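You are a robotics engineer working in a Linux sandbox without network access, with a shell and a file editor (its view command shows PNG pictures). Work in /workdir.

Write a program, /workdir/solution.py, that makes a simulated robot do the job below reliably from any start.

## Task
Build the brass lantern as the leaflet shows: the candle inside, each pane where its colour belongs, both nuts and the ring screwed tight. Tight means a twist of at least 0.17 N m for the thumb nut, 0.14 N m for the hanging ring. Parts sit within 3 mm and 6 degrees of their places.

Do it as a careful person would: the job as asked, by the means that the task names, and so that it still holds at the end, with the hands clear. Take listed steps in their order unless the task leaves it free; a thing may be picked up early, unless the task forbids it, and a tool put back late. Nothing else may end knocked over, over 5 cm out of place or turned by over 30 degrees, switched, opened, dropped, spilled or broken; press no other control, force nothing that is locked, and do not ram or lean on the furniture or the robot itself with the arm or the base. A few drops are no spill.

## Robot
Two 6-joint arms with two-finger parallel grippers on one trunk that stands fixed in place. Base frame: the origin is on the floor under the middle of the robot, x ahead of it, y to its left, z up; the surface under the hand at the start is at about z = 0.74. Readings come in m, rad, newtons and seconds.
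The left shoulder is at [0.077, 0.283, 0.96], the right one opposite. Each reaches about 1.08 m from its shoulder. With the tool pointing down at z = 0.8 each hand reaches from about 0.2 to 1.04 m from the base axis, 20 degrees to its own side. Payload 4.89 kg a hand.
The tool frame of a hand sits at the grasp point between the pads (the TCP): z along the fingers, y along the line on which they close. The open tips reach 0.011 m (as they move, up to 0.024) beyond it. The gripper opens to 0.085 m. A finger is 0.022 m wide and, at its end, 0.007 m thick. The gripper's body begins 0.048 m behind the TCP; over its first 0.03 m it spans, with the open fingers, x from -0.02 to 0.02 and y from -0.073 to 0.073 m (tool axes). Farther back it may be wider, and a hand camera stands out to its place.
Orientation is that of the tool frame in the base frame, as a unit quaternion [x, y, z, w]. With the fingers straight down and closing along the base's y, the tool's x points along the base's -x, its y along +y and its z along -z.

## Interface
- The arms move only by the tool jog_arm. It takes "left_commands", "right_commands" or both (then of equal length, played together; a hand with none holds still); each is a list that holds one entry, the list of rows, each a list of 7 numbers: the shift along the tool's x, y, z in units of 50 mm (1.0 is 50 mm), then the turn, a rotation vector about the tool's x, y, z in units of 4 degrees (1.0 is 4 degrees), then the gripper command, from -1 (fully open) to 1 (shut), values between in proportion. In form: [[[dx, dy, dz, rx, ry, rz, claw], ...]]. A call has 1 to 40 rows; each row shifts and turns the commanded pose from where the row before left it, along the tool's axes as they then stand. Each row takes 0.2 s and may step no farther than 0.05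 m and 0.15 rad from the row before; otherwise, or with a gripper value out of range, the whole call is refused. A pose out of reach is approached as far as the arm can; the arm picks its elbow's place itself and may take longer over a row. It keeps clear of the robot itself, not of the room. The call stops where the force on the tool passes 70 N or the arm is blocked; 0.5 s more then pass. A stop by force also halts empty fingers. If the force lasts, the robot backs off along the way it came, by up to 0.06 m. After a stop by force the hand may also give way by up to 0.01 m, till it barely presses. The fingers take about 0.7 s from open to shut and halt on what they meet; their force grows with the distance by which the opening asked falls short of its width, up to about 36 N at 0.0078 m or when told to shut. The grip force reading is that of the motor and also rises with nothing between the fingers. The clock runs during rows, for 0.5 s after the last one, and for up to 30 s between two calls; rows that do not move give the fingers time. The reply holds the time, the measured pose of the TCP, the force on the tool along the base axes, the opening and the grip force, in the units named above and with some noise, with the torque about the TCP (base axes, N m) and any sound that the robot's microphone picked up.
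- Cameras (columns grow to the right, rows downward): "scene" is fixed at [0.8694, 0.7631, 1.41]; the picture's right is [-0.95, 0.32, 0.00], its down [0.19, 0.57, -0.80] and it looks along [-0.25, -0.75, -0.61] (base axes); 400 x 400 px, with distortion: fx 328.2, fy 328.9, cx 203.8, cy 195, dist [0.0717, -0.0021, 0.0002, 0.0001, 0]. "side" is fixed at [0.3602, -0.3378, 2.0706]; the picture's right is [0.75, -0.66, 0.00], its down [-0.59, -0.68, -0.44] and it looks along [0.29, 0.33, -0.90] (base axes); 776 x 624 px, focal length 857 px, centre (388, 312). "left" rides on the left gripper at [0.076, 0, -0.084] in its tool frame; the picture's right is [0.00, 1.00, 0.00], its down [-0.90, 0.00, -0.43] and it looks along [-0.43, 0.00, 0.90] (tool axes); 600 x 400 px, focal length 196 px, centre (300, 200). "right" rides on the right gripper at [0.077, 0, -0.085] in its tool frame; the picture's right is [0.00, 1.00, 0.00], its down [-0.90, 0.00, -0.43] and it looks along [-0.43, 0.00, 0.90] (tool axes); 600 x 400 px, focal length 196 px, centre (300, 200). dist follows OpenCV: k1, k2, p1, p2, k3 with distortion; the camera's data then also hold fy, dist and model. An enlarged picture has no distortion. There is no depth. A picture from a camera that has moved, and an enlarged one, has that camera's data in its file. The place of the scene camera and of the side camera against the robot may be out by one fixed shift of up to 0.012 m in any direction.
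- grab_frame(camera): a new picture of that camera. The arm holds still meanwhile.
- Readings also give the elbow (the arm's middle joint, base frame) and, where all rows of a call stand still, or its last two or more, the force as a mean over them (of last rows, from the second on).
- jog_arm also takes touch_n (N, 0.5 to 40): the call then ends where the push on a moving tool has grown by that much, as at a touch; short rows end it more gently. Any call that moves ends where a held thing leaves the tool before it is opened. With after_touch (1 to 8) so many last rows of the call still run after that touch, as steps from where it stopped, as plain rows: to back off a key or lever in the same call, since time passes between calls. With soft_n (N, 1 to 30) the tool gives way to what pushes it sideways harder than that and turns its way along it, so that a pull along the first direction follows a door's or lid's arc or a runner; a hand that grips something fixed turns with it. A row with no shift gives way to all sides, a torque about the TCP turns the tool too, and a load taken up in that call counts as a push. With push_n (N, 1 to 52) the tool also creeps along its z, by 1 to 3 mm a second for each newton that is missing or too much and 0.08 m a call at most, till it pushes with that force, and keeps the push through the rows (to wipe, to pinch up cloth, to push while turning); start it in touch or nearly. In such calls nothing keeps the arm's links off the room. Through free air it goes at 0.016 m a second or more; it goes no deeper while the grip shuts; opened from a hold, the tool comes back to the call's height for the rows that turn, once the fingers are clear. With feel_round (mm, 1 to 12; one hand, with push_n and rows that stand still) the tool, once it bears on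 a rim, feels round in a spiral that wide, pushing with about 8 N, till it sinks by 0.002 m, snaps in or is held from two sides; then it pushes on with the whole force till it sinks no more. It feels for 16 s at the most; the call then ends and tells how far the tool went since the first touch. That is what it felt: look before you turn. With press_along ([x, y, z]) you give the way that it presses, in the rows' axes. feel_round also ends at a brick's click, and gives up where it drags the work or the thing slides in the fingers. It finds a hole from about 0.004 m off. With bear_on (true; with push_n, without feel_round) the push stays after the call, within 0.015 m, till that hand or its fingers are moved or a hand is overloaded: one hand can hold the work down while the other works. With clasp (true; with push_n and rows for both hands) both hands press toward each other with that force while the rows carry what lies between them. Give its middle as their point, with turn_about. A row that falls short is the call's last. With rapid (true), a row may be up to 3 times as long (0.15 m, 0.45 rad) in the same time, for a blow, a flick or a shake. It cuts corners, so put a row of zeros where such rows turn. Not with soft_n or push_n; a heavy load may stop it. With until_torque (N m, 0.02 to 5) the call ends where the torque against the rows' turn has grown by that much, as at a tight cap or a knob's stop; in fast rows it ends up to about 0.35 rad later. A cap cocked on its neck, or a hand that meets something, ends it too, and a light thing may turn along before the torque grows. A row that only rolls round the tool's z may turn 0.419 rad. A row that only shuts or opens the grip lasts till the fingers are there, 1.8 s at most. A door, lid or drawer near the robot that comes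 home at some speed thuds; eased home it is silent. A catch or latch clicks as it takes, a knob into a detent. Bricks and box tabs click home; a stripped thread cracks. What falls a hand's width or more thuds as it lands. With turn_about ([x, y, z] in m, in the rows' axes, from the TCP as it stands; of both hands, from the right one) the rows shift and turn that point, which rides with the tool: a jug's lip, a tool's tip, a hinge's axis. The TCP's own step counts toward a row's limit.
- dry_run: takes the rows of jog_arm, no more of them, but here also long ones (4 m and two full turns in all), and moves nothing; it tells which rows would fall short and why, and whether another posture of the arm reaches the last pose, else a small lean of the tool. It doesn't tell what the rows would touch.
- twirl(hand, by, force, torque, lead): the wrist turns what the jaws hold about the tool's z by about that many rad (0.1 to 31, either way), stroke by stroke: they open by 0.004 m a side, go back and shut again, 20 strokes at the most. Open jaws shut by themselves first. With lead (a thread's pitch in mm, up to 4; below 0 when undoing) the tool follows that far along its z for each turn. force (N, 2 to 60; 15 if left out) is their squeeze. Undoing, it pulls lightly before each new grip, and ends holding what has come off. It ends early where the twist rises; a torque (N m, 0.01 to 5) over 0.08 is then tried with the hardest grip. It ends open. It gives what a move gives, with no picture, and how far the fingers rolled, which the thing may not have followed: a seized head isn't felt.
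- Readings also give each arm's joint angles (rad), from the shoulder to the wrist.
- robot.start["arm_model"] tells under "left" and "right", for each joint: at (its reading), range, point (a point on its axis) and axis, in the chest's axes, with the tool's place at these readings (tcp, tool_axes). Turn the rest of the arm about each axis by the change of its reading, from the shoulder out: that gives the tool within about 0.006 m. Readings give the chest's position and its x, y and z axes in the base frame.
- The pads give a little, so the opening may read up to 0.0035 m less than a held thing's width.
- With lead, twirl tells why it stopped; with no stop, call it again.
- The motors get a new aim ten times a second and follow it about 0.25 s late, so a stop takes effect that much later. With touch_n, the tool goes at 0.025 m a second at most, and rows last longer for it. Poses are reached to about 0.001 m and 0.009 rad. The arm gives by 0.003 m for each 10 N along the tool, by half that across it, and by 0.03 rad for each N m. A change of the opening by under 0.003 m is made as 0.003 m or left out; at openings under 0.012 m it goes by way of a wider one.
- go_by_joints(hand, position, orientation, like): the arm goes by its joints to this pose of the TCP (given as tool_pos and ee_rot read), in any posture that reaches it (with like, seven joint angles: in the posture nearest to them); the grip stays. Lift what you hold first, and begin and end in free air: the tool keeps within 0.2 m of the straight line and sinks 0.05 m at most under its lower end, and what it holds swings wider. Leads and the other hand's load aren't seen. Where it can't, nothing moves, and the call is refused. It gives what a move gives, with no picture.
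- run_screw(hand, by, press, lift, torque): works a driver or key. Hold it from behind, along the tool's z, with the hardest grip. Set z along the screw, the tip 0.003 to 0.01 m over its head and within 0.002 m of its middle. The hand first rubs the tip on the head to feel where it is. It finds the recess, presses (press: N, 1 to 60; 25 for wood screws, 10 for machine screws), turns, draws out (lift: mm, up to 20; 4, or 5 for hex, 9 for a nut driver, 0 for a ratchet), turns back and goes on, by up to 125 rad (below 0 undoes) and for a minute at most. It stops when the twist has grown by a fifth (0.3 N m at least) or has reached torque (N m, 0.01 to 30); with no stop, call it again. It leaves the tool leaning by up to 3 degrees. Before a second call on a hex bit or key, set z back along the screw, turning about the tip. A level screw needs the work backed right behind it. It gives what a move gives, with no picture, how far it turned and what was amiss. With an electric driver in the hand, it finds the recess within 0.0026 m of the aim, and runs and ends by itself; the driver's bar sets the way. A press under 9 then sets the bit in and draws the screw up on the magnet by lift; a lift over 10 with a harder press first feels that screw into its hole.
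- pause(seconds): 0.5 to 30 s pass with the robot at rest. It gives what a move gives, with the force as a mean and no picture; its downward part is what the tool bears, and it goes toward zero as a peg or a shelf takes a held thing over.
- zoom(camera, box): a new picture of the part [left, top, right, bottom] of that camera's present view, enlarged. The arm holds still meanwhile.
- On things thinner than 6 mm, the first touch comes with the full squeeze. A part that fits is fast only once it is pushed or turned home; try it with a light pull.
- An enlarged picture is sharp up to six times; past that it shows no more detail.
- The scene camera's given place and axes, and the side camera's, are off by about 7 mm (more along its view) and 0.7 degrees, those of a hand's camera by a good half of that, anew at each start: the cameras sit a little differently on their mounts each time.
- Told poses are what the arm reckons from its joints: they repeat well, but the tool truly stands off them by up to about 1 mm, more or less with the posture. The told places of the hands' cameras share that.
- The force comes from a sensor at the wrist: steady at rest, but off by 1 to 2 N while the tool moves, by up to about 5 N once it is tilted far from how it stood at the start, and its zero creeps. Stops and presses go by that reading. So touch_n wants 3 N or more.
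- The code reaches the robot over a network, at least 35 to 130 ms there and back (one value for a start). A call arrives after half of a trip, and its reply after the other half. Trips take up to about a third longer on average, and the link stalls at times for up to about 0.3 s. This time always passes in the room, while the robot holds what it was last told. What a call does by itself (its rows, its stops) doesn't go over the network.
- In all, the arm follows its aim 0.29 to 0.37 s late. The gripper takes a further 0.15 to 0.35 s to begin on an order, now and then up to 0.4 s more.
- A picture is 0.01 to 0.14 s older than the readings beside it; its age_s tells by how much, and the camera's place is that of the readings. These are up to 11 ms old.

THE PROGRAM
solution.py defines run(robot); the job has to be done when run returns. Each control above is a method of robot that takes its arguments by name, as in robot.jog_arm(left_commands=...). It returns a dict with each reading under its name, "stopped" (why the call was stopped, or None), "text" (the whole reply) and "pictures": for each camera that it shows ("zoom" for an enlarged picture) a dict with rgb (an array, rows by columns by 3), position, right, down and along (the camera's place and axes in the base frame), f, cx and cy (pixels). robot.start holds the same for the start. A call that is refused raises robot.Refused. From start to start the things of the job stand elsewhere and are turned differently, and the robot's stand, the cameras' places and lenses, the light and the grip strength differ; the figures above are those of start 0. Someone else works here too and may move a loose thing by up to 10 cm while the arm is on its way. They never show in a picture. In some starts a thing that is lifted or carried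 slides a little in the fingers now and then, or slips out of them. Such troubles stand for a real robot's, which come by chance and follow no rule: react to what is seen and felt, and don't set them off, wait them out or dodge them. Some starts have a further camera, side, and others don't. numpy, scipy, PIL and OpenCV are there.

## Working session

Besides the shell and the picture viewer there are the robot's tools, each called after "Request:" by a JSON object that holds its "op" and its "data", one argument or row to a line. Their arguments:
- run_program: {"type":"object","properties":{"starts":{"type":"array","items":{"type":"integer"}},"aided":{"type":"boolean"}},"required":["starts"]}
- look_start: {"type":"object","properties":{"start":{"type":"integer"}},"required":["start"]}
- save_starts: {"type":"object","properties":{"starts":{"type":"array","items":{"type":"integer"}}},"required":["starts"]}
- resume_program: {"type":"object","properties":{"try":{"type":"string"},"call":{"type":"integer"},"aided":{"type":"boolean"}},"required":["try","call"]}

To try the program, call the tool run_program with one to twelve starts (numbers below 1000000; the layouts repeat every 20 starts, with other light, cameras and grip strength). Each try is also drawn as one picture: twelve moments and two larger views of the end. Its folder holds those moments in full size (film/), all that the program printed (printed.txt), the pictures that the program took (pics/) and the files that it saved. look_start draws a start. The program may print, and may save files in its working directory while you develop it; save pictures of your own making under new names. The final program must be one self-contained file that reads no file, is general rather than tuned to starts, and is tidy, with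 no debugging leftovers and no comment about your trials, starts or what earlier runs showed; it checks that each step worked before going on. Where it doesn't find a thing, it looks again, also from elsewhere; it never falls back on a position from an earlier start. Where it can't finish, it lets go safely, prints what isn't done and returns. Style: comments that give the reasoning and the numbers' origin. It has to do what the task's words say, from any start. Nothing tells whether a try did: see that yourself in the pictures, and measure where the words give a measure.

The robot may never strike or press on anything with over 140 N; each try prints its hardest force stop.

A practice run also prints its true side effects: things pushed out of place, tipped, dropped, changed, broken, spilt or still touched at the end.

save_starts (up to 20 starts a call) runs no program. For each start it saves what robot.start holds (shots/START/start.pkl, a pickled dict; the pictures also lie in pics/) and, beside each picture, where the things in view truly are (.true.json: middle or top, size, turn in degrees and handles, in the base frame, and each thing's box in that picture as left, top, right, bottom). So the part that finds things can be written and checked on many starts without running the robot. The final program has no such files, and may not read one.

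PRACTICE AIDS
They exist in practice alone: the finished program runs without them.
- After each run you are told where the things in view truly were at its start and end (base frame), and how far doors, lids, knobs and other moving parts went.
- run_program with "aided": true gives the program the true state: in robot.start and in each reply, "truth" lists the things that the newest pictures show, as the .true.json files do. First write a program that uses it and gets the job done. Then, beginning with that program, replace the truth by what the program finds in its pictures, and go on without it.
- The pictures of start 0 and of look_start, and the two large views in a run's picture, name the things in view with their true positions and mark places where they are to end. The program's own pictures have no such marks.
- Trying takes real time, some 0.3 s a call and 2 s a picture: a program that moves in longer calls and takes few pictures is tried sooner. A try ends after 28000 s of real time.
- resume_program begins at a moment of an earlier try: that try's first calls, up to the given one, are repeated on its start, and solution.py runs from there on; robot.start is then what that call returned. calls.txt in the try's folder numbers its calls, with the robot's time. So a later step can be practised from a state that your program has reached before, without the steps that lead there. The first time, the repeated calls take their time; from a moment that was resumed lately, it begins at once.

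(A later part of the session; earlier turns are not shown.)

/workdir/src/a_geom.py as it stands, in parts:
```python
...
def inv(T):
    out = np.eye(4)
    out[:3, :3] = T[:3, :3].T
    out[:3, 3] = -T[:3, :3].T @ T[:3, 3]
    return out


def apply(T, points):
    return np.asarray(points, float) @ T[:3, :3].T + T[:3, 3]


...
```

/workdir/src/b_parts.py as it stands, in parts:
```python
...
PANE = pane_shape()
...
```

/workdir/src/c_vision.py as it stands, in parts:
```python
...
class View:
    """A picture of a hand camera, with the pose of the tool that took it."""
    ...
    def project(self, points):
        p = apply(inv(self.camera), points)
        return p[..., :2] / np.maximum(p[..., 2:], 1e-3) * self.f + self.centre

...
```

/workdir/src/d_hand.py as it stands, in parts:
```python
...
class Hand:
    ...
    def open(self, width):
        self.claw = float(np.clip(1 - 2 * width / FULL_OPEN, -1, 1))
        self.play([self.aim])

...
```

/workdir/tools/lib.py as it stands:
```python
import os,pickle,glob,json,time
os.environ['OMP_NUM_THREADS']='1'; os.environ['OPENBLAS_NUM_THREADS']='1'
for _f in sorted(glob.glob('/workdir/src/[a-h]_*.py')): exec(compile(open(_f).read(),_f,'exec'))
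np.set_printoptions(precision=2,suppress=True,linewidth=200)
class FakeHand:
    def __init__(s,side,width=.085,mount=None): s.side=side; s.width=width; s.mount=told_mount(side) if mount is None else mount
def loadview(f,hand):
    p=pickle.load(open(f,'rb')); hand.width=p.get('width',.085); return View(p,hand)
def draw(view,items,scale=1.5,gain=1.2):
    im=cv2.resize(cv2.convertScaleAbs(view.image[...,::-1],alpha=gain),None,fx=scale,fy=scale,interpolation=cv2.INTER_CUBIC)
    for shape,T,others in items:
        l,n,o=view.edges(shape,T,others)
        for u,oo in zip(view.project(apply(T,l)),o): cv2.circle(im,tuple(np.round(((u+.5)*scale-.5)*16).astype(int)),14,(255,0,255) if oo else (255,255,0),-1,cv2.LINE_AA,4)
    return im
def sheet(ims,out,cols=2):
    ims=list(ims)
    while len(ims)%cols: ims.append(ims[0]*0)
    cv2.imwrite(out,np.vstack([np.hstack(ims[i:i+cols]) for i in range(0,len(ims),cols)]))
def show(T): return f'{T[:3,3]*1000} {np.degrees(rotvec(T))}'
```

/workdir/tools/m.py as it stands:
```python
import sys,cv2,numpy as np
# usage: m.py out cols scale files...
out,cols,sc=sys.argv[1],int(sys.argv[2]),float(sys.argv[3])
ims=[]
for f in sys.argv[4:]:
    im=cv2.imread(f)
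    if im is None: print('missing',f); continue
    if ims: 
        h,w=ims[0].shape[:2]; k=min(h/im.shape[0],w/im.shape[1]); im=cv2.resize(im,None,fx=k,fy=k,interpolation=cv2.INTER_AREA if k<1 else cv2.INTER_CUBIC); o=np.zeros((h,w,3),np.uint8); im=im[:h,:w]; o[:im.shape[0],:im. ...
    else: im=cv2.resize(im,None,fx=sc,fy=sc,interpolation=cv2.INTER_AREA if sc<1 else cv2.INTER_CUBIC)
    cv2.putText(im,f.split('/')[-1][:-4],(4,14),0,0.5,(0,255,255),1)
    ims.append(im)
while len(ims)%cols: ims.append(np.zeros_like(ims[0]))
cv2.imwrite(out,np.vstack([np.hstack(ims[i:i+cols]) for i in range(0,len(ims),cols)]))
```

Request:
{"op": "run_program", "data": {
  "starts": [12,13,15],
  "aided": true
}}

```text
start 12: the program crashed; ended at 82 s after 39 calls; force stops 0; side effects: none; picture: runs/007_start12/film.png
truly, at the start (base frame, m): lantern frame middle [0.691, 0.047, 0.814], turned -88.0 degrees; green pane middle [0.793, 0.399, 0.802], turned -99.0 degrees; red pane middle [0.782, 0.325, 0.802], turned -99.0 degrees; blue pane middle [0.77, 0.251, 0.802], turned -99.0 degrees; red pane middle [0.693, -0.187, 0.802], turned -79.0 degrees; blue pane middle [0.707, -0.261, 0.802], turned -79.0 degrees; green pane middle [0.721, -0.335, 0.802], turned -79.0 degrees; pillar candle middle [0.568, 0.022, 0.776], turned 98.0 degrees; lantern roof middle [0.565, -0.214, 0.781], turned 94.0 degrees; thumb nut middle [0.68, 0.331, 0.755], turned -100.0 degrees; thumb nut middle [0.572, 0.144, 0.755], turned 101.0 degrees; hanging ring middle [0.738, -0.096, 0.748], turned 114.0 degrees; pane rack middle [0.707, -0.261, 0.753], turned -79.0 degrees; pane rack middle [0.782, 0.325, 0.753], turned -99.0 degrees
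truly, at the end (base frame, m): lantern frame middle [0.692, 0.047, 0.814], turned -88.0 degrees; green pane middle [0.793, 0.399, 0.802], turned -99.0 degrees; red pane middle [0.78, 0.325, 0.802], turned -99.0 degrees; blue pane middle [0.77, 0.251, 0.802], turned -99.0 degrees; red pane middle [0.693, -0.187, 0.802], turned -79.0 degrees; blue pane middle [0.707, -0.261, 0.802], turned -79.0 degrees; green pane middle [0.721, -0.335, 0.802], turned -79.0 degrees; pillar candle middle [0.692, 0.047, 0.8], turned 99.0 degrees; lantern roof middle [0.565, -0.214, 0.781], turned 94.0 degrees; thumb nut middle [0.68, 0.331, 0.755], turned -100.0 degrees; thumb nut middle [0.572, 0.144, 0.755], turned 101.0 degrees; hanging ring middle [0.738, -0.096, 0.748], turned 114.0 degrees; pane rack middle [0.782, 0.325, 0.753], turned -99.0 degrees; leaflet middle [0.984, -0.019, 0.873], turned -89.0 degrees; brass polish tin middle [1.08, 0.6, 0.795], turned -65.0 degrees
.01  0.01] q 0.91
frame [0.03 0.09 0.  ] [ 0.   -0.   -0.05] q 0.92
ERROR [ 0.43 -0.23  0.63] [-0.07  0.12  0.3 ]
    [29] jog_arm l 14 {'touch_n': 4.0} t=60.7 p=[691.3  47.1 842.1] F=[ 0.6 -0.6 -0.6] T=[0.12 0.05 0.  ] w=33.6 ff=37.8 q7=0.379 STOP stopped in row 10 (left hand): the force on the tool changed by as much as was asked; the commanded pose now lies on the row's line, as far along as the tool got
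touch True [-0.06 -0.54  6.26] [0.04 0.15 0.32]
    [30] jog_arm l 1  t=66.5 p=[691.4  47.  842.8] F=[-1.9  2.6  2.2] T=[-0.7   0.03  0.01] w=34.0 ff=0.1 q7=0.379
    [31] jog_arm l 7  t=68.6 p=[ 691.9   47.3 1035.5] F=[  0.3  -0.1 -13.4] T=[-0.01  0.06 -0.03] w=36.8 ff=0.0 q7=0.377
    [32] jog_arm l 1  t=70.6 p=[ 692.1   47.1 1040.4] F=[ 0.4 -0.7 -0.5] T=[0.1  0.05 0.01] w=28.0 ff=0.1 q7=0.377
       >> heard: thud
    [33] jog_arm l 16  t=74.6 p=[783.6 324.6 905.1] F=[ 0.6 -0.2 -0.4] T=[0.03 0.1  0.01] w=28.0 ff=0.1 q7=1.358
locate 012_red moved [ 0.08 -0.04  0.  ] [ 0.02 -0.15 -0.65] q 0.92
    [35] jog_arm l 1  t=75.7 p=[782.1 324.7 885.8] F=[ 0.6  0.1 -0.2] T=[0.   0.08 0.01] w=28.0 ff=0.0 q7=1.349
    [36] jog_arm l 9 {'touch_n': 4} t=78.2 p=[782.3 324.8 855.6] F=[-0.4 -0.6  0.4] T=[ 0.09 -0.03  0.01] w=28.0 ff=0.0 q7=1.349
touch None
before shut [-0.52  0.1  -0.02] [ 0.24  0.27 -0.07]
    [38] jog_arm l 1  t=79.9 p=[782.3 324.8 855.6] F=[-0.2 -0.5  0. ] T=[ 0.06 -0.04  0.01] w=4.1 ff=33.7 q7=1.349
    [39] jog_arm l 4  t=81.5 p=[782.4 324.7 885.3] F=[ 0.2 -0.8 -0.1] T=[ 0.12  0.04 -0.02] w=0.0 ff=28.5 q7=1.349 STOP stopped in row 4 (left hand): the held thing left the tool; the commanded pose is now the measured one
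Traceback (most recent call last):
  File "solution.py", line 685, in run
    pick(hand,colour,PANE,P,G,.004,(3,3,.3,1,1,3),rack)
    ~~~~^^^^^^^^^^^^^^^^^^^^^^^^^^^^^^^^^^^^^^^^^^^^^^^
  File "solution.py", line 650, in pick
    hand.go(shifted(hand.aim,0.03*UP),step=0.01,rest=0); hand.go(hand.way_up(hand.aim)[-1])
    ~~~~~~~^^^^^^^^^^^^^^^^^^^^^^^^^^^^^^^^^^^^^^^^^^^^
  File "solution.py", line 536, in go
    raise Trouble(f"the {self.side} hand was stopped: {stopped}")
<run_path>.Trouble: the left hand was stopped: stopped in row 4 (left hand): the held thing left the tool; the commanded pose is now the measured one

start 13: the program ran to its end; ended at 96 s after 51 calls; force stops 0; side effects: lantern red0 is still touched; picture: runs/007_start13/film.png
truly, at the start (base frame, m): lantern frame middle [0.61, 0.029, 0.814], turned 18.0 degrees; green pane middle [0.634, 0.333, 0.802], turned -91.0 degrees; red pane middle [0.633, 0.258, 0.802], turned -91.0 degrees; blue pane middle [0.632, 0.183, 0.802], turned -91.0 degrees; red pane middle [0.708, -0.149, 0.802], turned -87.0 degrees; blue pane middle [0.712, -0.224, 0.802], turned -87.0 degrees; green pane middle [0.716, -0.299, 0.802], turned -87.0 degrees; pillar candle middle [0.538, 0.22, 0.776], turned 96.0 degrees; lantern roof middle [0.506, -0.388, 0.781], turned 37.0 degrees; thumb nut middle [0.503, 0.294, 0.755], turned -167.0 degrees; thumb nut middle [0.807, 0.267, 0.755], turned 87.0 degrees; hanging ring middle [0.446, -0.003, 0.748], turned 37.0 degrees; pane rack middle [0.633, 0.258, 0.753], turned -91.0 degrees; pane rack middle [0.712, -0.224, 0.753], turned -87.0 degrees
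truly, at the end (base frame, m): lantern frame middle [0.61, 0.029, 0.814], turned 19.0 degrees; green pane middle [0.634, 0.333, 0.802], turned -91.0 degrees; red pane middle [0.641, 0.069, 0.927], turned -41.0 degrees; blue pane middle [0.632, 0.183, 0.802], turned -91.0 degrees; red pane middle [0.708, -0.149, 0.802], turned -87.0 degrees; blue pane middle [0.712, -0.224, 0.802], turned -87.0 degrees; green pane middle [0.716, -0.299, 0.802], turned -87.0 degrees; pillar candle middle [0.568, 0.034, 0.787], turned 68.0 degrees; lantern roof middle [0.506, -0.388, 0.781], turned 37.0 degrees; thumb nut middle [0.503, 0.294, 0.755], turned -167.0 degrees; thumb nut middle [0.807, 0.267, 0.755], turned 87.0 degrees; hanging ring middle [0.446, -0.003, 0.748], turned 37.0 degrees; pane rack middle [0.633, 0.258, 0.753], turned -91.0 degrees; leaflet middle [0.9, -0.038, 0.873], turned -80.0 degrees; pane rack middle [0.712, -0.224, 0.753], turned -87.0 degrees
.1 q7=0.216
    [32] jog_arm l 1  t=69.7 p=[ 611.2   29.2 1040.8] F=[-0.2 -0.3  0.3] T=[ 0.05 -0.02  0.  ] w=26.4 ff=0.1 q7=0.216
       >> heard: thud
    [33] jog_arm l 17  t=73.9 p=[633.3 257.9 904.7] F=[0.  0.2 0.2] T=[-0.03  0.02  0.01] w=26.4 ff=0.1 q7=-1.539
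locate 012_red moved [ 0.23  0.27 -0.02] [-0.09  0.07  0.52] q 0.89
    [35] jog_arm l 1  t=75.0 p=[633.6 257.8 886. ] F=[0.1 0.5 0.8] T=[-0.06  0.    0.  ] w=26.4 ff=0.0 q7=-1.539
    [36] jog_arm l 9 {'touch_n': 4} t=77.6 p=[633.5 257.9 855.8] F=[0.2 0.2 0. ] T=[-0.03  0.03  0.  ] w=26.4 ff=0.1 q7=-1.538
touch None
before shut [-0.88 -0.36  0.05] [ 0.25  0.02 -0.42]
    [38] jog_arm l 1  t=79.5 p=[633.5 257.9 855.8] F=[0.3 0.2 0. ] T=[-0.05  0.09  0.  ] w=4.0 ff=29.1 q7=-1.538
    [39] jog_arm l 4  t=81.0 p=[633.3 258.  885.6] F=[ 0.3 -0.2 -0.5] T=[ 0.03  0.04 -0.02] w=4.0 ff=29.7 q7=-1.538
    [40] jog_arm l 6  t=83.0 p=[ 633.6  257.4 1039.3] F=[ 0.1  0.7 -0.9] T=[-0.1   0.02 -0.01] w=4.0 ff=29.4 q7=-1.538
inhand red delta [-0.5   0.01 -0.2 ] [ 0.06  0.58 -0.03] q 0.86
    [42] jog_arm l 12  t=86.3 p=[643.1  67.1 985.4] F=[-0.1  0.  -0.3] T=[-0.01  0.    0.02] w=4.0 ff=29.0 q7=-0.374
inhand red delta [-0.24 -0.05 -0.04] [-0.27 -0.18 -0.01] q 0.79
frame [ 0.77  0.03 -0.  ] [0.   0.   0.27] q 0.92
ERROR [-0.08  0.66 -0.21] [ 0.33  0.11 -0.01]
    [44] jog_arm l 6  t=88.8 p=[643.1  67.4 985.8] F=[ 0.2 -0.1 -0.1] T=[0.01 0.03 0.01] w=4.0 ff=28.4 q7=-0.375
inhand red delta [-0.43 -0.03  0.06] [ 0.07 -1.02 -0.  ] q 0.82
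frame [ 0.35 -0.13 -0.  ] [ 0.    0.   -0.04] q 0.91
ERROR [ 1.92 -0.29  0.13] [-0.21 -0.83  0.02]
    [46] jog_arm l 5  t=91.1 p=[642.9  66.9 985.8] F=[ 0.6  0.  -0.4] T=[-0.01  0.09  0.01] w=4.0 ff=29.2 q7=-0.374
inhand red delta [-0.15  0.04 -0.  ] [ 0.04 -0.9   0.  ] q 0.84
frame [-0.31  0.16 -0.  ] [ 0.    0.   -0.02] q 0.92
ERROR [ 2.95 -0.54 -0.  ] [-0.13 -1.23  0.06]
    [48] jog_arm l 6  t=93.6 p=[642.5  67.6 985.8] F=[ 0.1 -0.9 -0.4] T=[0.12 0.02 0.01] w=4.0 ff=28.8 q7=-0.368
inhand red delta [ 0.15 -0.01 -0.11] [-0.06  0.21 -0.  ] q 0.84
frame [-0.08 -0.06 -0.  ] [0.   0.   0.04] q 0.93
ERROR [-1.14  0.56  0.25] [0.33 0.43 0.01]
    [50] jog_arm l 8 {'touch_n': 4.0} t=95.8 p=[642.4  67.6 981.1] F=[0.4 0.1 1.1] T=[-0.02  0.04  0.01] w=4.0 ff=29.4 q7=-0.368 STOP stopped in row 5 (left hand): the force on the tool changed by as much as was asked; the commanded pose now lies on the row's line, as far along as the tool got
touch True [ -1.28   0.39 109.58] [ 0.38  0.37 -0.06]

start 15: the program ran to its end; ended at 87 s after 45 calls; force stops 0; side effects: lantern red0 is still touched; picture: runs/007_start15/film.png
truly, at the start (base frame, m): lantern frame middle [0.593, 0.124, 0.814], turned -85.0 degrees; green pane middle [0.739, 0.393, 0.802], turned -94.0 degrees; red pane middle [0.734, 0.319, 0.802], turned -94.0 degrees; blue pane middle [0.728, 0.244, 0.802], turned -94.0 degrees; red pane middle [0.734, -0.075, 0.802], turned -78.0 degrees; blue pane middle [0.749, -0.149, 0.802], turned -78.0 degrees; green pane middle [0.765, -0.222, 0.802], turned -78.0 degrees; pillar candle middle [0.767, 0.069, 0.776], turned 164.0 degrees; lantern roof middle [0.561, -0.276, 0.781], turned 173.0 degrees; thumb nut middle [0.611, 0.305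, 0.755], turned 51.0 degrees; thumb nut middle [0.595, 0.252, 0.755], turned 99.0 degrees; hanging ring middle [0.587, -0.041, 0.748], turned -43.0 degrees; pane rack middle [0.749, -0.149, 0.753], turned -78.0 degrees; pane rack middle [0.734, 0.319, 0.753], turned -94.0 degrees
truly, at the end (base frame, m): lantern frame middle [0.595, 0.123, 0.814], turned -85.0 degrees; green pane middle [0.739, 0.393, 0.802], turned -94.0 degrees; red pane middle [0.565, 0.163, 0.928], turned -145.0 degrees; blue pane middle [0.728, 0.244, 0.802], turned -94.0 degrees; red pane middle [0.734, -0.075, 0.802], turned -78.0 degrees; blue pane middle [0.749, -0.149, 0.802], turned -78.0 degrees; green pane middle [0.765, -0.222, 0.802], turned -78.0 degrees; pillar candle middle [0.535, 0.213, 0.777], turned -104.0 degrees; lantern roof middle [0.561, -0.276, 0.781], turned 173.0 degrees; thumb nut middle [0.611, 0.305, 0.755], turned 51.0 degrees; thumb nut middle [0.595, 0.252, 0.755], turned 99.0 degrees; hanging ring middle [0.587, -0.041, 0.748], turned -43.0 degrees; pane rack middle [0.734, 0.319, 0.753], turned -94.0 degrees; leaflet middle [0.968, 0.111, 0.873], turned -98.0 degrees; pane rack middle [0.749, -0.149, 0.753], turned -78.0 degrees
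g_arm l 14 {'touch_n': 4.0} t=56.3 p=[594.2 123.6 843.1] F=[ 0.2 -0.5 -0.3] T=[0.05 0.03 0.  ] w=33.6 ff=43.5 q7=0.374 STOP stopped in row 9 (left hand): the force on the tool changed by as much as was asked; the commanded pose now lies on the row's line, as far along as the tool got
touch True [-0.78 -0.44  8.18] [ 0.1  -0.11  0.13]
    [28] jog_arm l 1  t=62.1 p=[593.8 123.9 843.2] F=[-3.1  2.8  0.4] T=[-0.3  -0.2  -0.06] w=35.2 ff=0.1 q7=0.368
    [29] jog_arm l 7  t=64.2 p=[ 594.2  124.6 1035.4] F=[ -0.1  -1.2 -13.3] T=[ 0.17  0.01 -0.02] w=36.1 ff=0.0 q7=0.372
    [30] jog_arm l 1  t=66.4 p=[ 594.5  124.5 1040. ] F=[ 0.  -0.4 -0.4] T=[0.05 0.   0.01] w=29.2 ff=0.0 q7=0.37
       >> heard: thud, thud
    [31] jog_arm l 17  t=70.5 p=[734.6 319.6 905. ] F=[ 0.2 -1.   0. ] T=[0.16 0.02 0.  ] w=29.2 ff=0.0 q7=1.445
locate 011_red moved [-0.2   0.26 -0.  ] [-0.05  0.06 -0.81] q 0.89
    [33] jog_arm l 1  t=71.6 p=[734.1 319.2 885.9] F=[ 0.  -0.6  0. ] T=[ 0.07 -0.01  0.01] w=29.2 ff=0.0 q7=1.443
    [34] jog_arm l 9 {'touch_n': 4} t=74.2 p=[734.1 319.4 856. ] F=[ 0.2 -0.9  0.4] T=[0.14 0.04 0.01] w=29.2 ff=0.1 q7=1.443
touch None
before shut [-0.09  0.59  0.43] [-0.7   0.21 -1.37]
    [36] jog_arm l 1  t=75.8 p=[734.1 319.4 856. ] F=[ 0.  -1.3  0. ] T=[0.19 0.03 0.  ] w=3.9 ff=39.7 q7=1.443
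    [37] jog_arm l 4  t=77.3 p=[734.  319.3 885.6] F=[ 0.4 -0.9 -0.3] T=[ 0.12  0.07 -0.01] w=3.9 ff=39.6 q7=1.443
    [38] jog_arm l 6  t=79.2 p=[ 732.9  318.5 1038.7] F=[ 0.8 -0.9 -0.8] T=[0.13 0.13 0.  ] w=3.9 ff=39.8 q7=1.443
inhand red delta [-0.59 -0.25  0.02] [-0.03 -0.53 -0.04] q 0.9
    [40] jog_arm l 12  t=82.5 p=[564.9 165.5 985.7] F=[ 0.3 -0.8 -0.2] T=[0.13 0.06 0.01] w=3.9 ff=39.9 q7=0.836
inhand red delta [-0.08  0.08 -0.02] [-0.22 -0.05 -0.01] q 0.85
frame [0.77 1.99 0.  ] [-0.   -0.    0.01] q 0.92
ERROR [ 0.35 -1.62  0.12] [0.07 0.03 0.24]
    [42] jog_arm l 6  t=84.9 p=[565.6 164.1 985.5] F=[ 0.3 -1.  -0.4] T=[ 0.15  0.04 -0.01] w=3.9 ff=39.9 q7=0.829
inhand red delta [-0.02  0.03  0.  ] [ 0.06 -0.07 -0.02] q 0.83
frame [ 0.27 -0.02  0.  ] [-0.   -0.    0.05] q 0.91
ERROR [ 0.13  0.14 -0.13] [ 0.13  0.06 -0.3 ]
    [44] jog_arm l 8 {'touch_n': 4.0} t=87.1 p=[566.1 163.9 981.7] F=[ 0.3 -0.3  0.6] T=[0.04 0.02 0.  ] w=3.9 ff=40.0 q7=0.829 STOP stopped in row 5 (left hand): the force on the tool changed by as much as was asked; the commanded pose now lies on the row's line, as far along as the tool got
touch True [  0.1    0.09 109.9 ] [ 0.14  0.18 -0.33]
```

```bash
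cd /workdir; ls runs/007_start15; grep -v "^    \[" runs/007_start15/printed.txt | cut -c1-220; sed -n 1,200p runs/007_start15/printed.txt | grep "^    \[" | sed -n 14,24p | cut -c1-200; cd runs/007_start15; python3 ../../tools/m.py ../../v/a.png 2 1 009*.jpg 013*.jpg 015*.jpg 016*.jpg
```

```text
001_cal.jpg
001_cal.pkl
002_cal.jpg
002_cal.pkl
003_cal.jpg
003_cal.pkl
004_cal.jpg
004_cal.pkl
005_cal.jpg
005_cal.pkl
006_cal.jpg
006_cal.pkl
007_candle.jpg
007_candle.pkl
008_candle_open.jpg
008_candle_open.pkl
009_candle_up.jpg
009_candle_up.pkl
010_candle_hover.jpg
010_candle_hover.pkl
011_red.jpg
011_red.pkl
012_red_open.jpg
012_red_open.pkl
013_red_up.jpg
013_red_up.pkl
014_red_hover.jpg
014_red_hover.pkl
015_red_hover.jpg
015_red_hover.pkl
016_stuck.jpg
016_stuck.pkl
calls.txt
film
film.png
pics
printed.txt
solution.py
cal 001_cal [595.45 121.58 740.27] [ -0.02  -0.33 -85.45] 0.8849142524474268
cal 002_cal [595.21 124.82 740.26] [  0.22  -0.01 -85.38] 0.909099160240524
cal 003_cal [591.82 125.1  740.18] [  0.03   0.3  -85.44] 0.9043663571341246
mount [-0.89 -0.72 -0.29  2.98 -2.42 -1.2   0.42 -0.93 -7.22] rms 0.1696376220429664
cal 004_cal [593.2  127.41 738.68] [  0.05   0.09 -85.09] 0.8627035399340804
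cal 005_cal [590.6  124.02 738.49] [ -0.11   0.   -85.08] 0.9147656213604369
cal 006_cal [593.18 120.47 738.32] [ -0.19  -0.13 -85.18] 0.9035202222478139
mount [-0.2   3.08 -0.03 -1.97  0.56  0.24  0.42  0.96  5.48] rms 0.2033099009512107
locate 007_candle moved [0.72 0.59 0.  ] [-0.  0.  0.] q 0.92
touch None
before shut [0.54 0.36 0.29] [ 0.07  0.28 -0.32]
inhand candle delta [ 0.84 -0.21 -0.89] [-0.07 -0.39  0.  ] q 0.8
inhand candle delta [ 0.31  0.02 -0.62] [-0.01 -0.06  0.01] q 0.92
frame [0.08 0.1  0.  ] [-0. -0. -0.] q 0.95
ERROR [-0.04 -0.55  0.79] [ 0.05 -0.13  0.1 ]
touch True [-0.78 -0.44  8.18] [ 0.1  -0.11  0.13]
       >> heard: thud, thud
locate 011_red moved [-0.2   0.26 -0.  ] [-0.05  0.06 -0.81] q 0.89
touch None
before shut [-0.09  0.59  0.43] [-0.7   0.21 -1.37]
inhand red delta [-0.59 -0.25  0.02] [-0.03 -0.53 -0.04] q 0.9
inhand red delta [-0.08  0.08 -0.02] [-0.22 -0.05 -0.01] q 0.85
frame [0.77 1.99 0.  ] [-0.   -0.    0.01] q 0.92
ERROR [ 0.35 -1.62  0.12] [0.07 0.03 0.24]
inhand red delta [-0.02  0.03  0.  ] [ 0.06 -0.07 -0.02] q 0.83
frame [ 0.27 -0.02  0.  ] [-0.   -0.    0.05] q 0.91
ERROR [ 0.13  0.14 -0.13] [ 0.13  0.06 -0.3 ]
touch True [  0.1    0.09 109.9 ] [ 0.14  0.18 -0.33]
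    [22] jog_arm l 4  t=47.4 p=[767.6  69.1 842.5] F=[ 0.4 -0.1 -0.7] T=[ 0.01  0.08 -0.01] w=33.6 ff=43.7 q7=0.286
    [23] jog_arm l 7  t=49.5 p=[ 767.6   68.9 1039.8] F=[ 0.6 -0.5 -1.1] T=[ 0.07  0.08 -0.02] w=33.6 ff=44.4 q7=0.286
    [25] jog_arm l 13  t=52.9 p=[594.6 123.6 855.7] F=[ 0.1 -0.9 -0.4] T=[0.14 0.03 0.01] w=33.6 ff=44.1 q7=0.372
    [27] jog_arm l 14 {'touch_n': 4.0} t=56.3 p=[594.2 123.6 843.1] F=[ 0.2 -0.5 -0.3] T=[0.05 0.03 0.  ] w=33.6 ff=43.5 q7=0.374 STOP stopped in row 9 (left hand): the force on the tool changed by as
    [28] jog_arm l 1  t=62.1 p=[593.8 123.9 843.2] F=[-3.1  2.8  0.4] T=[-0.3  -0.2  -0.06] w=35.2 ff=0.1 q7=0.368
    [29] jog_arm l 7  t=64.2 p=[ 594.2  124.6 1035.4] F=[ -0.1  -1.2 -13.3] T=[ 0.17  0.01 -0.02] w=36.1 ff=0.0 q7=0.372
    [30] jog_arm l 1  t=66.4 p=[ 594.5  124.5 1040. ] F=[ 0.  -0.4 -0.4] T=[0.05 0.   0.01] w=29.2 ff=0.0 q7=0.37
    [31] jog_arm l 17  t=70.5 p=[734.6 319.6 905. ] F=[ 0.2 -1.   0. ] T=[0.16 0.02 0.  ] w=29.2 ff=0.0 q7=1.445
    [33] jog_arm l 1  t=71.6 p=[734.1 319.2 885.9] F=[ 0.  -0.6  0. ] T=[ 0.07 -0.01  0.01] w=29.2 ff=0.0 q7=1.443
    [34] jog_arm l 9 {'touch_n': 4} t=74.2 p=[734.1 319.4 856. ] F=[ 0.2 -0.9  0.4] T=[0.14 0.04 0.01] w=29.2 ff=0.1 q7=1.443
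    [36] jog_arm l 1  t=75.8 p=[734.1 319.4 856. ] F=[ 0.  -1.3  0. ] T=[0.19 0.03 0.  ] w=3.9 ff=39.7 q7=1.443
```

View /workdir/v/a.png

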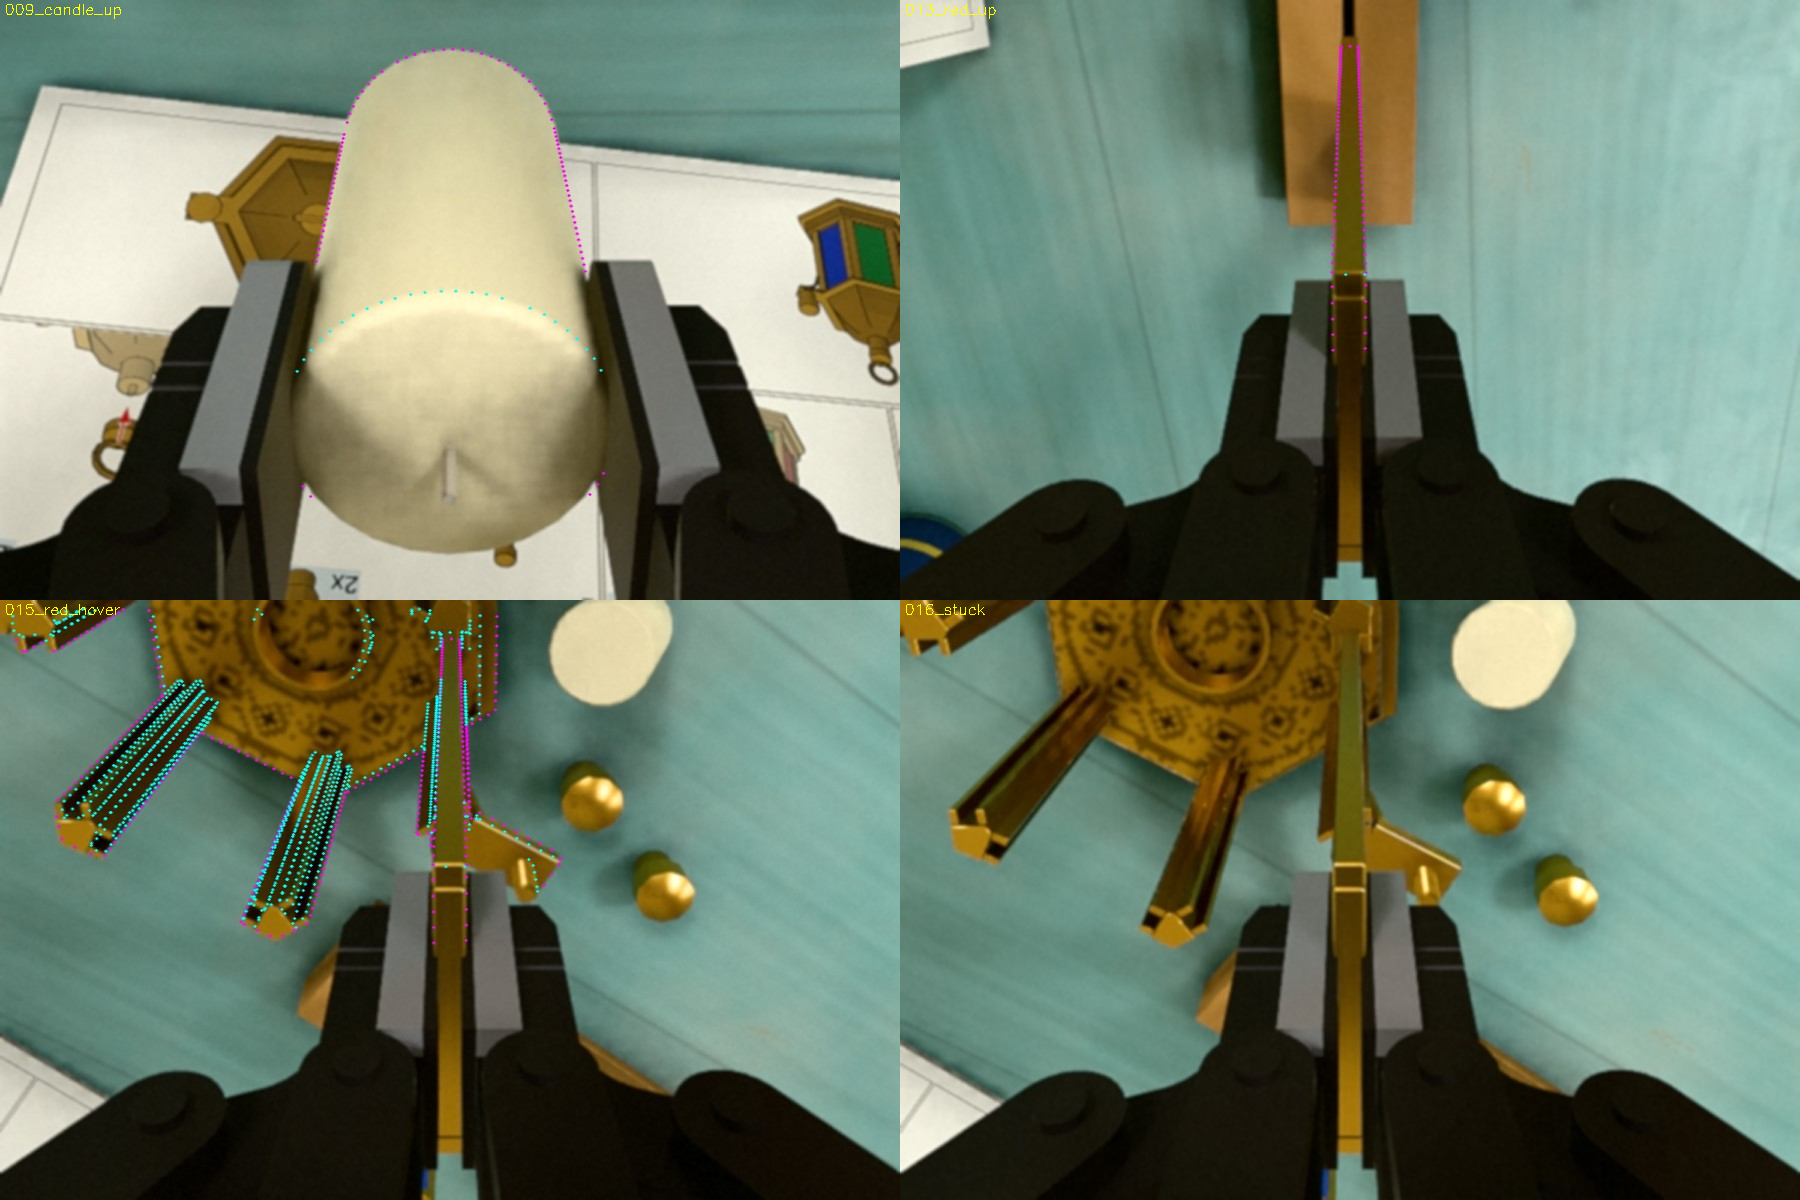

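```bash
cd /workdir; cat >> tools/lib.py <<'E'
def load(f):
    f=glob.glob(f if f.endswith('.pkl') else 'runs/'+f+'*.pkl')[0]
    p=pickle.load(open(f,'rb')); v=View(p,FakeHand(p['side'],p['width'],p['mount'])); v.p=p; return v
def crop(v,point,half=40,scale=8,items=()):
    u=np.rint(v.project(np.array(point))).astype(int); im=draw(v,items,scale,1.3)
    im=cv2.copyMakeBorder(im,*[half*scale]*4,cv2.BORDER_CONSTANT)
    return im[u[1]*scale:(u[1]+2*half)*scale,u[0]*scale:(u[0]+2*half)*scale]
E
cat > tools/t5.py <<'E'
from lib import *
ims=[]
for f in('007_start15/013','007_start15/015','007_start15/016','007_start13/014','007_start13/017'):
    v=load(f); T=(v.p['poses'] or [T])[0] if f[-3:]!='016' else v.tool@held
    held=inv(v.tool)@T
    x=np.sign(held[0,0])
    print(f,v.f,show(held),[t for t in v.p['truth'] if t['name']=='red pane'][0])
    for c in([x*.024,0,0],[x*.024,0,.108],[-x*.024,0,.108]): ims.append(crop(v,apply(T,c),30,6,[(PANE,T,())]))
ims=[ims[3*j+i] for i in range(3) for j in range(5)]
sheet(ims,'v/a.png',5)
E
python3 tools/t5.py
```

```text
007_start15/013 559.9 [ -1.59  -0.2  107.81] [179.97  -0.07   0.83] {'name': 'red pane', 'centre': [0.733, 0.318, 0.985], 'size': [0.048, 0.004, 0.108], 'yaw': -95.0, 'tilt': 0, 'foot_top_z': [0.931, 1.039]}
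007_start15/015 559.9 [ -1.91   0.22 107.79] [179.81  -0.12   1.02] {'name': 'red pane', 'centre': [0.565, 0.163, 0.932], 'size': [0.048, 0.004, 0.108], 'yaw': -145.0, 'tilt': 1, 'foot_top_z': [0.877, 0.986]}
007_start15/016 559.9 [ -1.91   0.22 107.79] [179.81  -0.12   1.02] {'name': 'red pane', 'centre': [0.565, 0.163, 0.928], 'size': [0.048, 0.004, 0.108], 'yaw': -145.0, 'tilt': 1, 'foot_top_z': [0.873, 0.982]}
007_start13/014 515.7 [  0.6   -0.11 107.6 ] [  -0.04 -179.42   -0.1 ] {'name': 'red pane', 'centre': [0.634, 0.258, 0.986], 'size': [0.048, 0.004, 0.108], 'yaw': -91.0, 'tilt': 0, 'foot_top_z': [0.932, 1.04]}
007_start13/017 515.7 [ -4.16   0.14 107.55] [  0.07 178.48  -0.15] {'name': 'red pane', 'centre': [0.642, 0.067, 0.932], 'size': [0.048, 0.004, 0.108], 'yaw': -41.0, 'tilt': 0, 'foot_top_z': [0.878, 0.986]}
```

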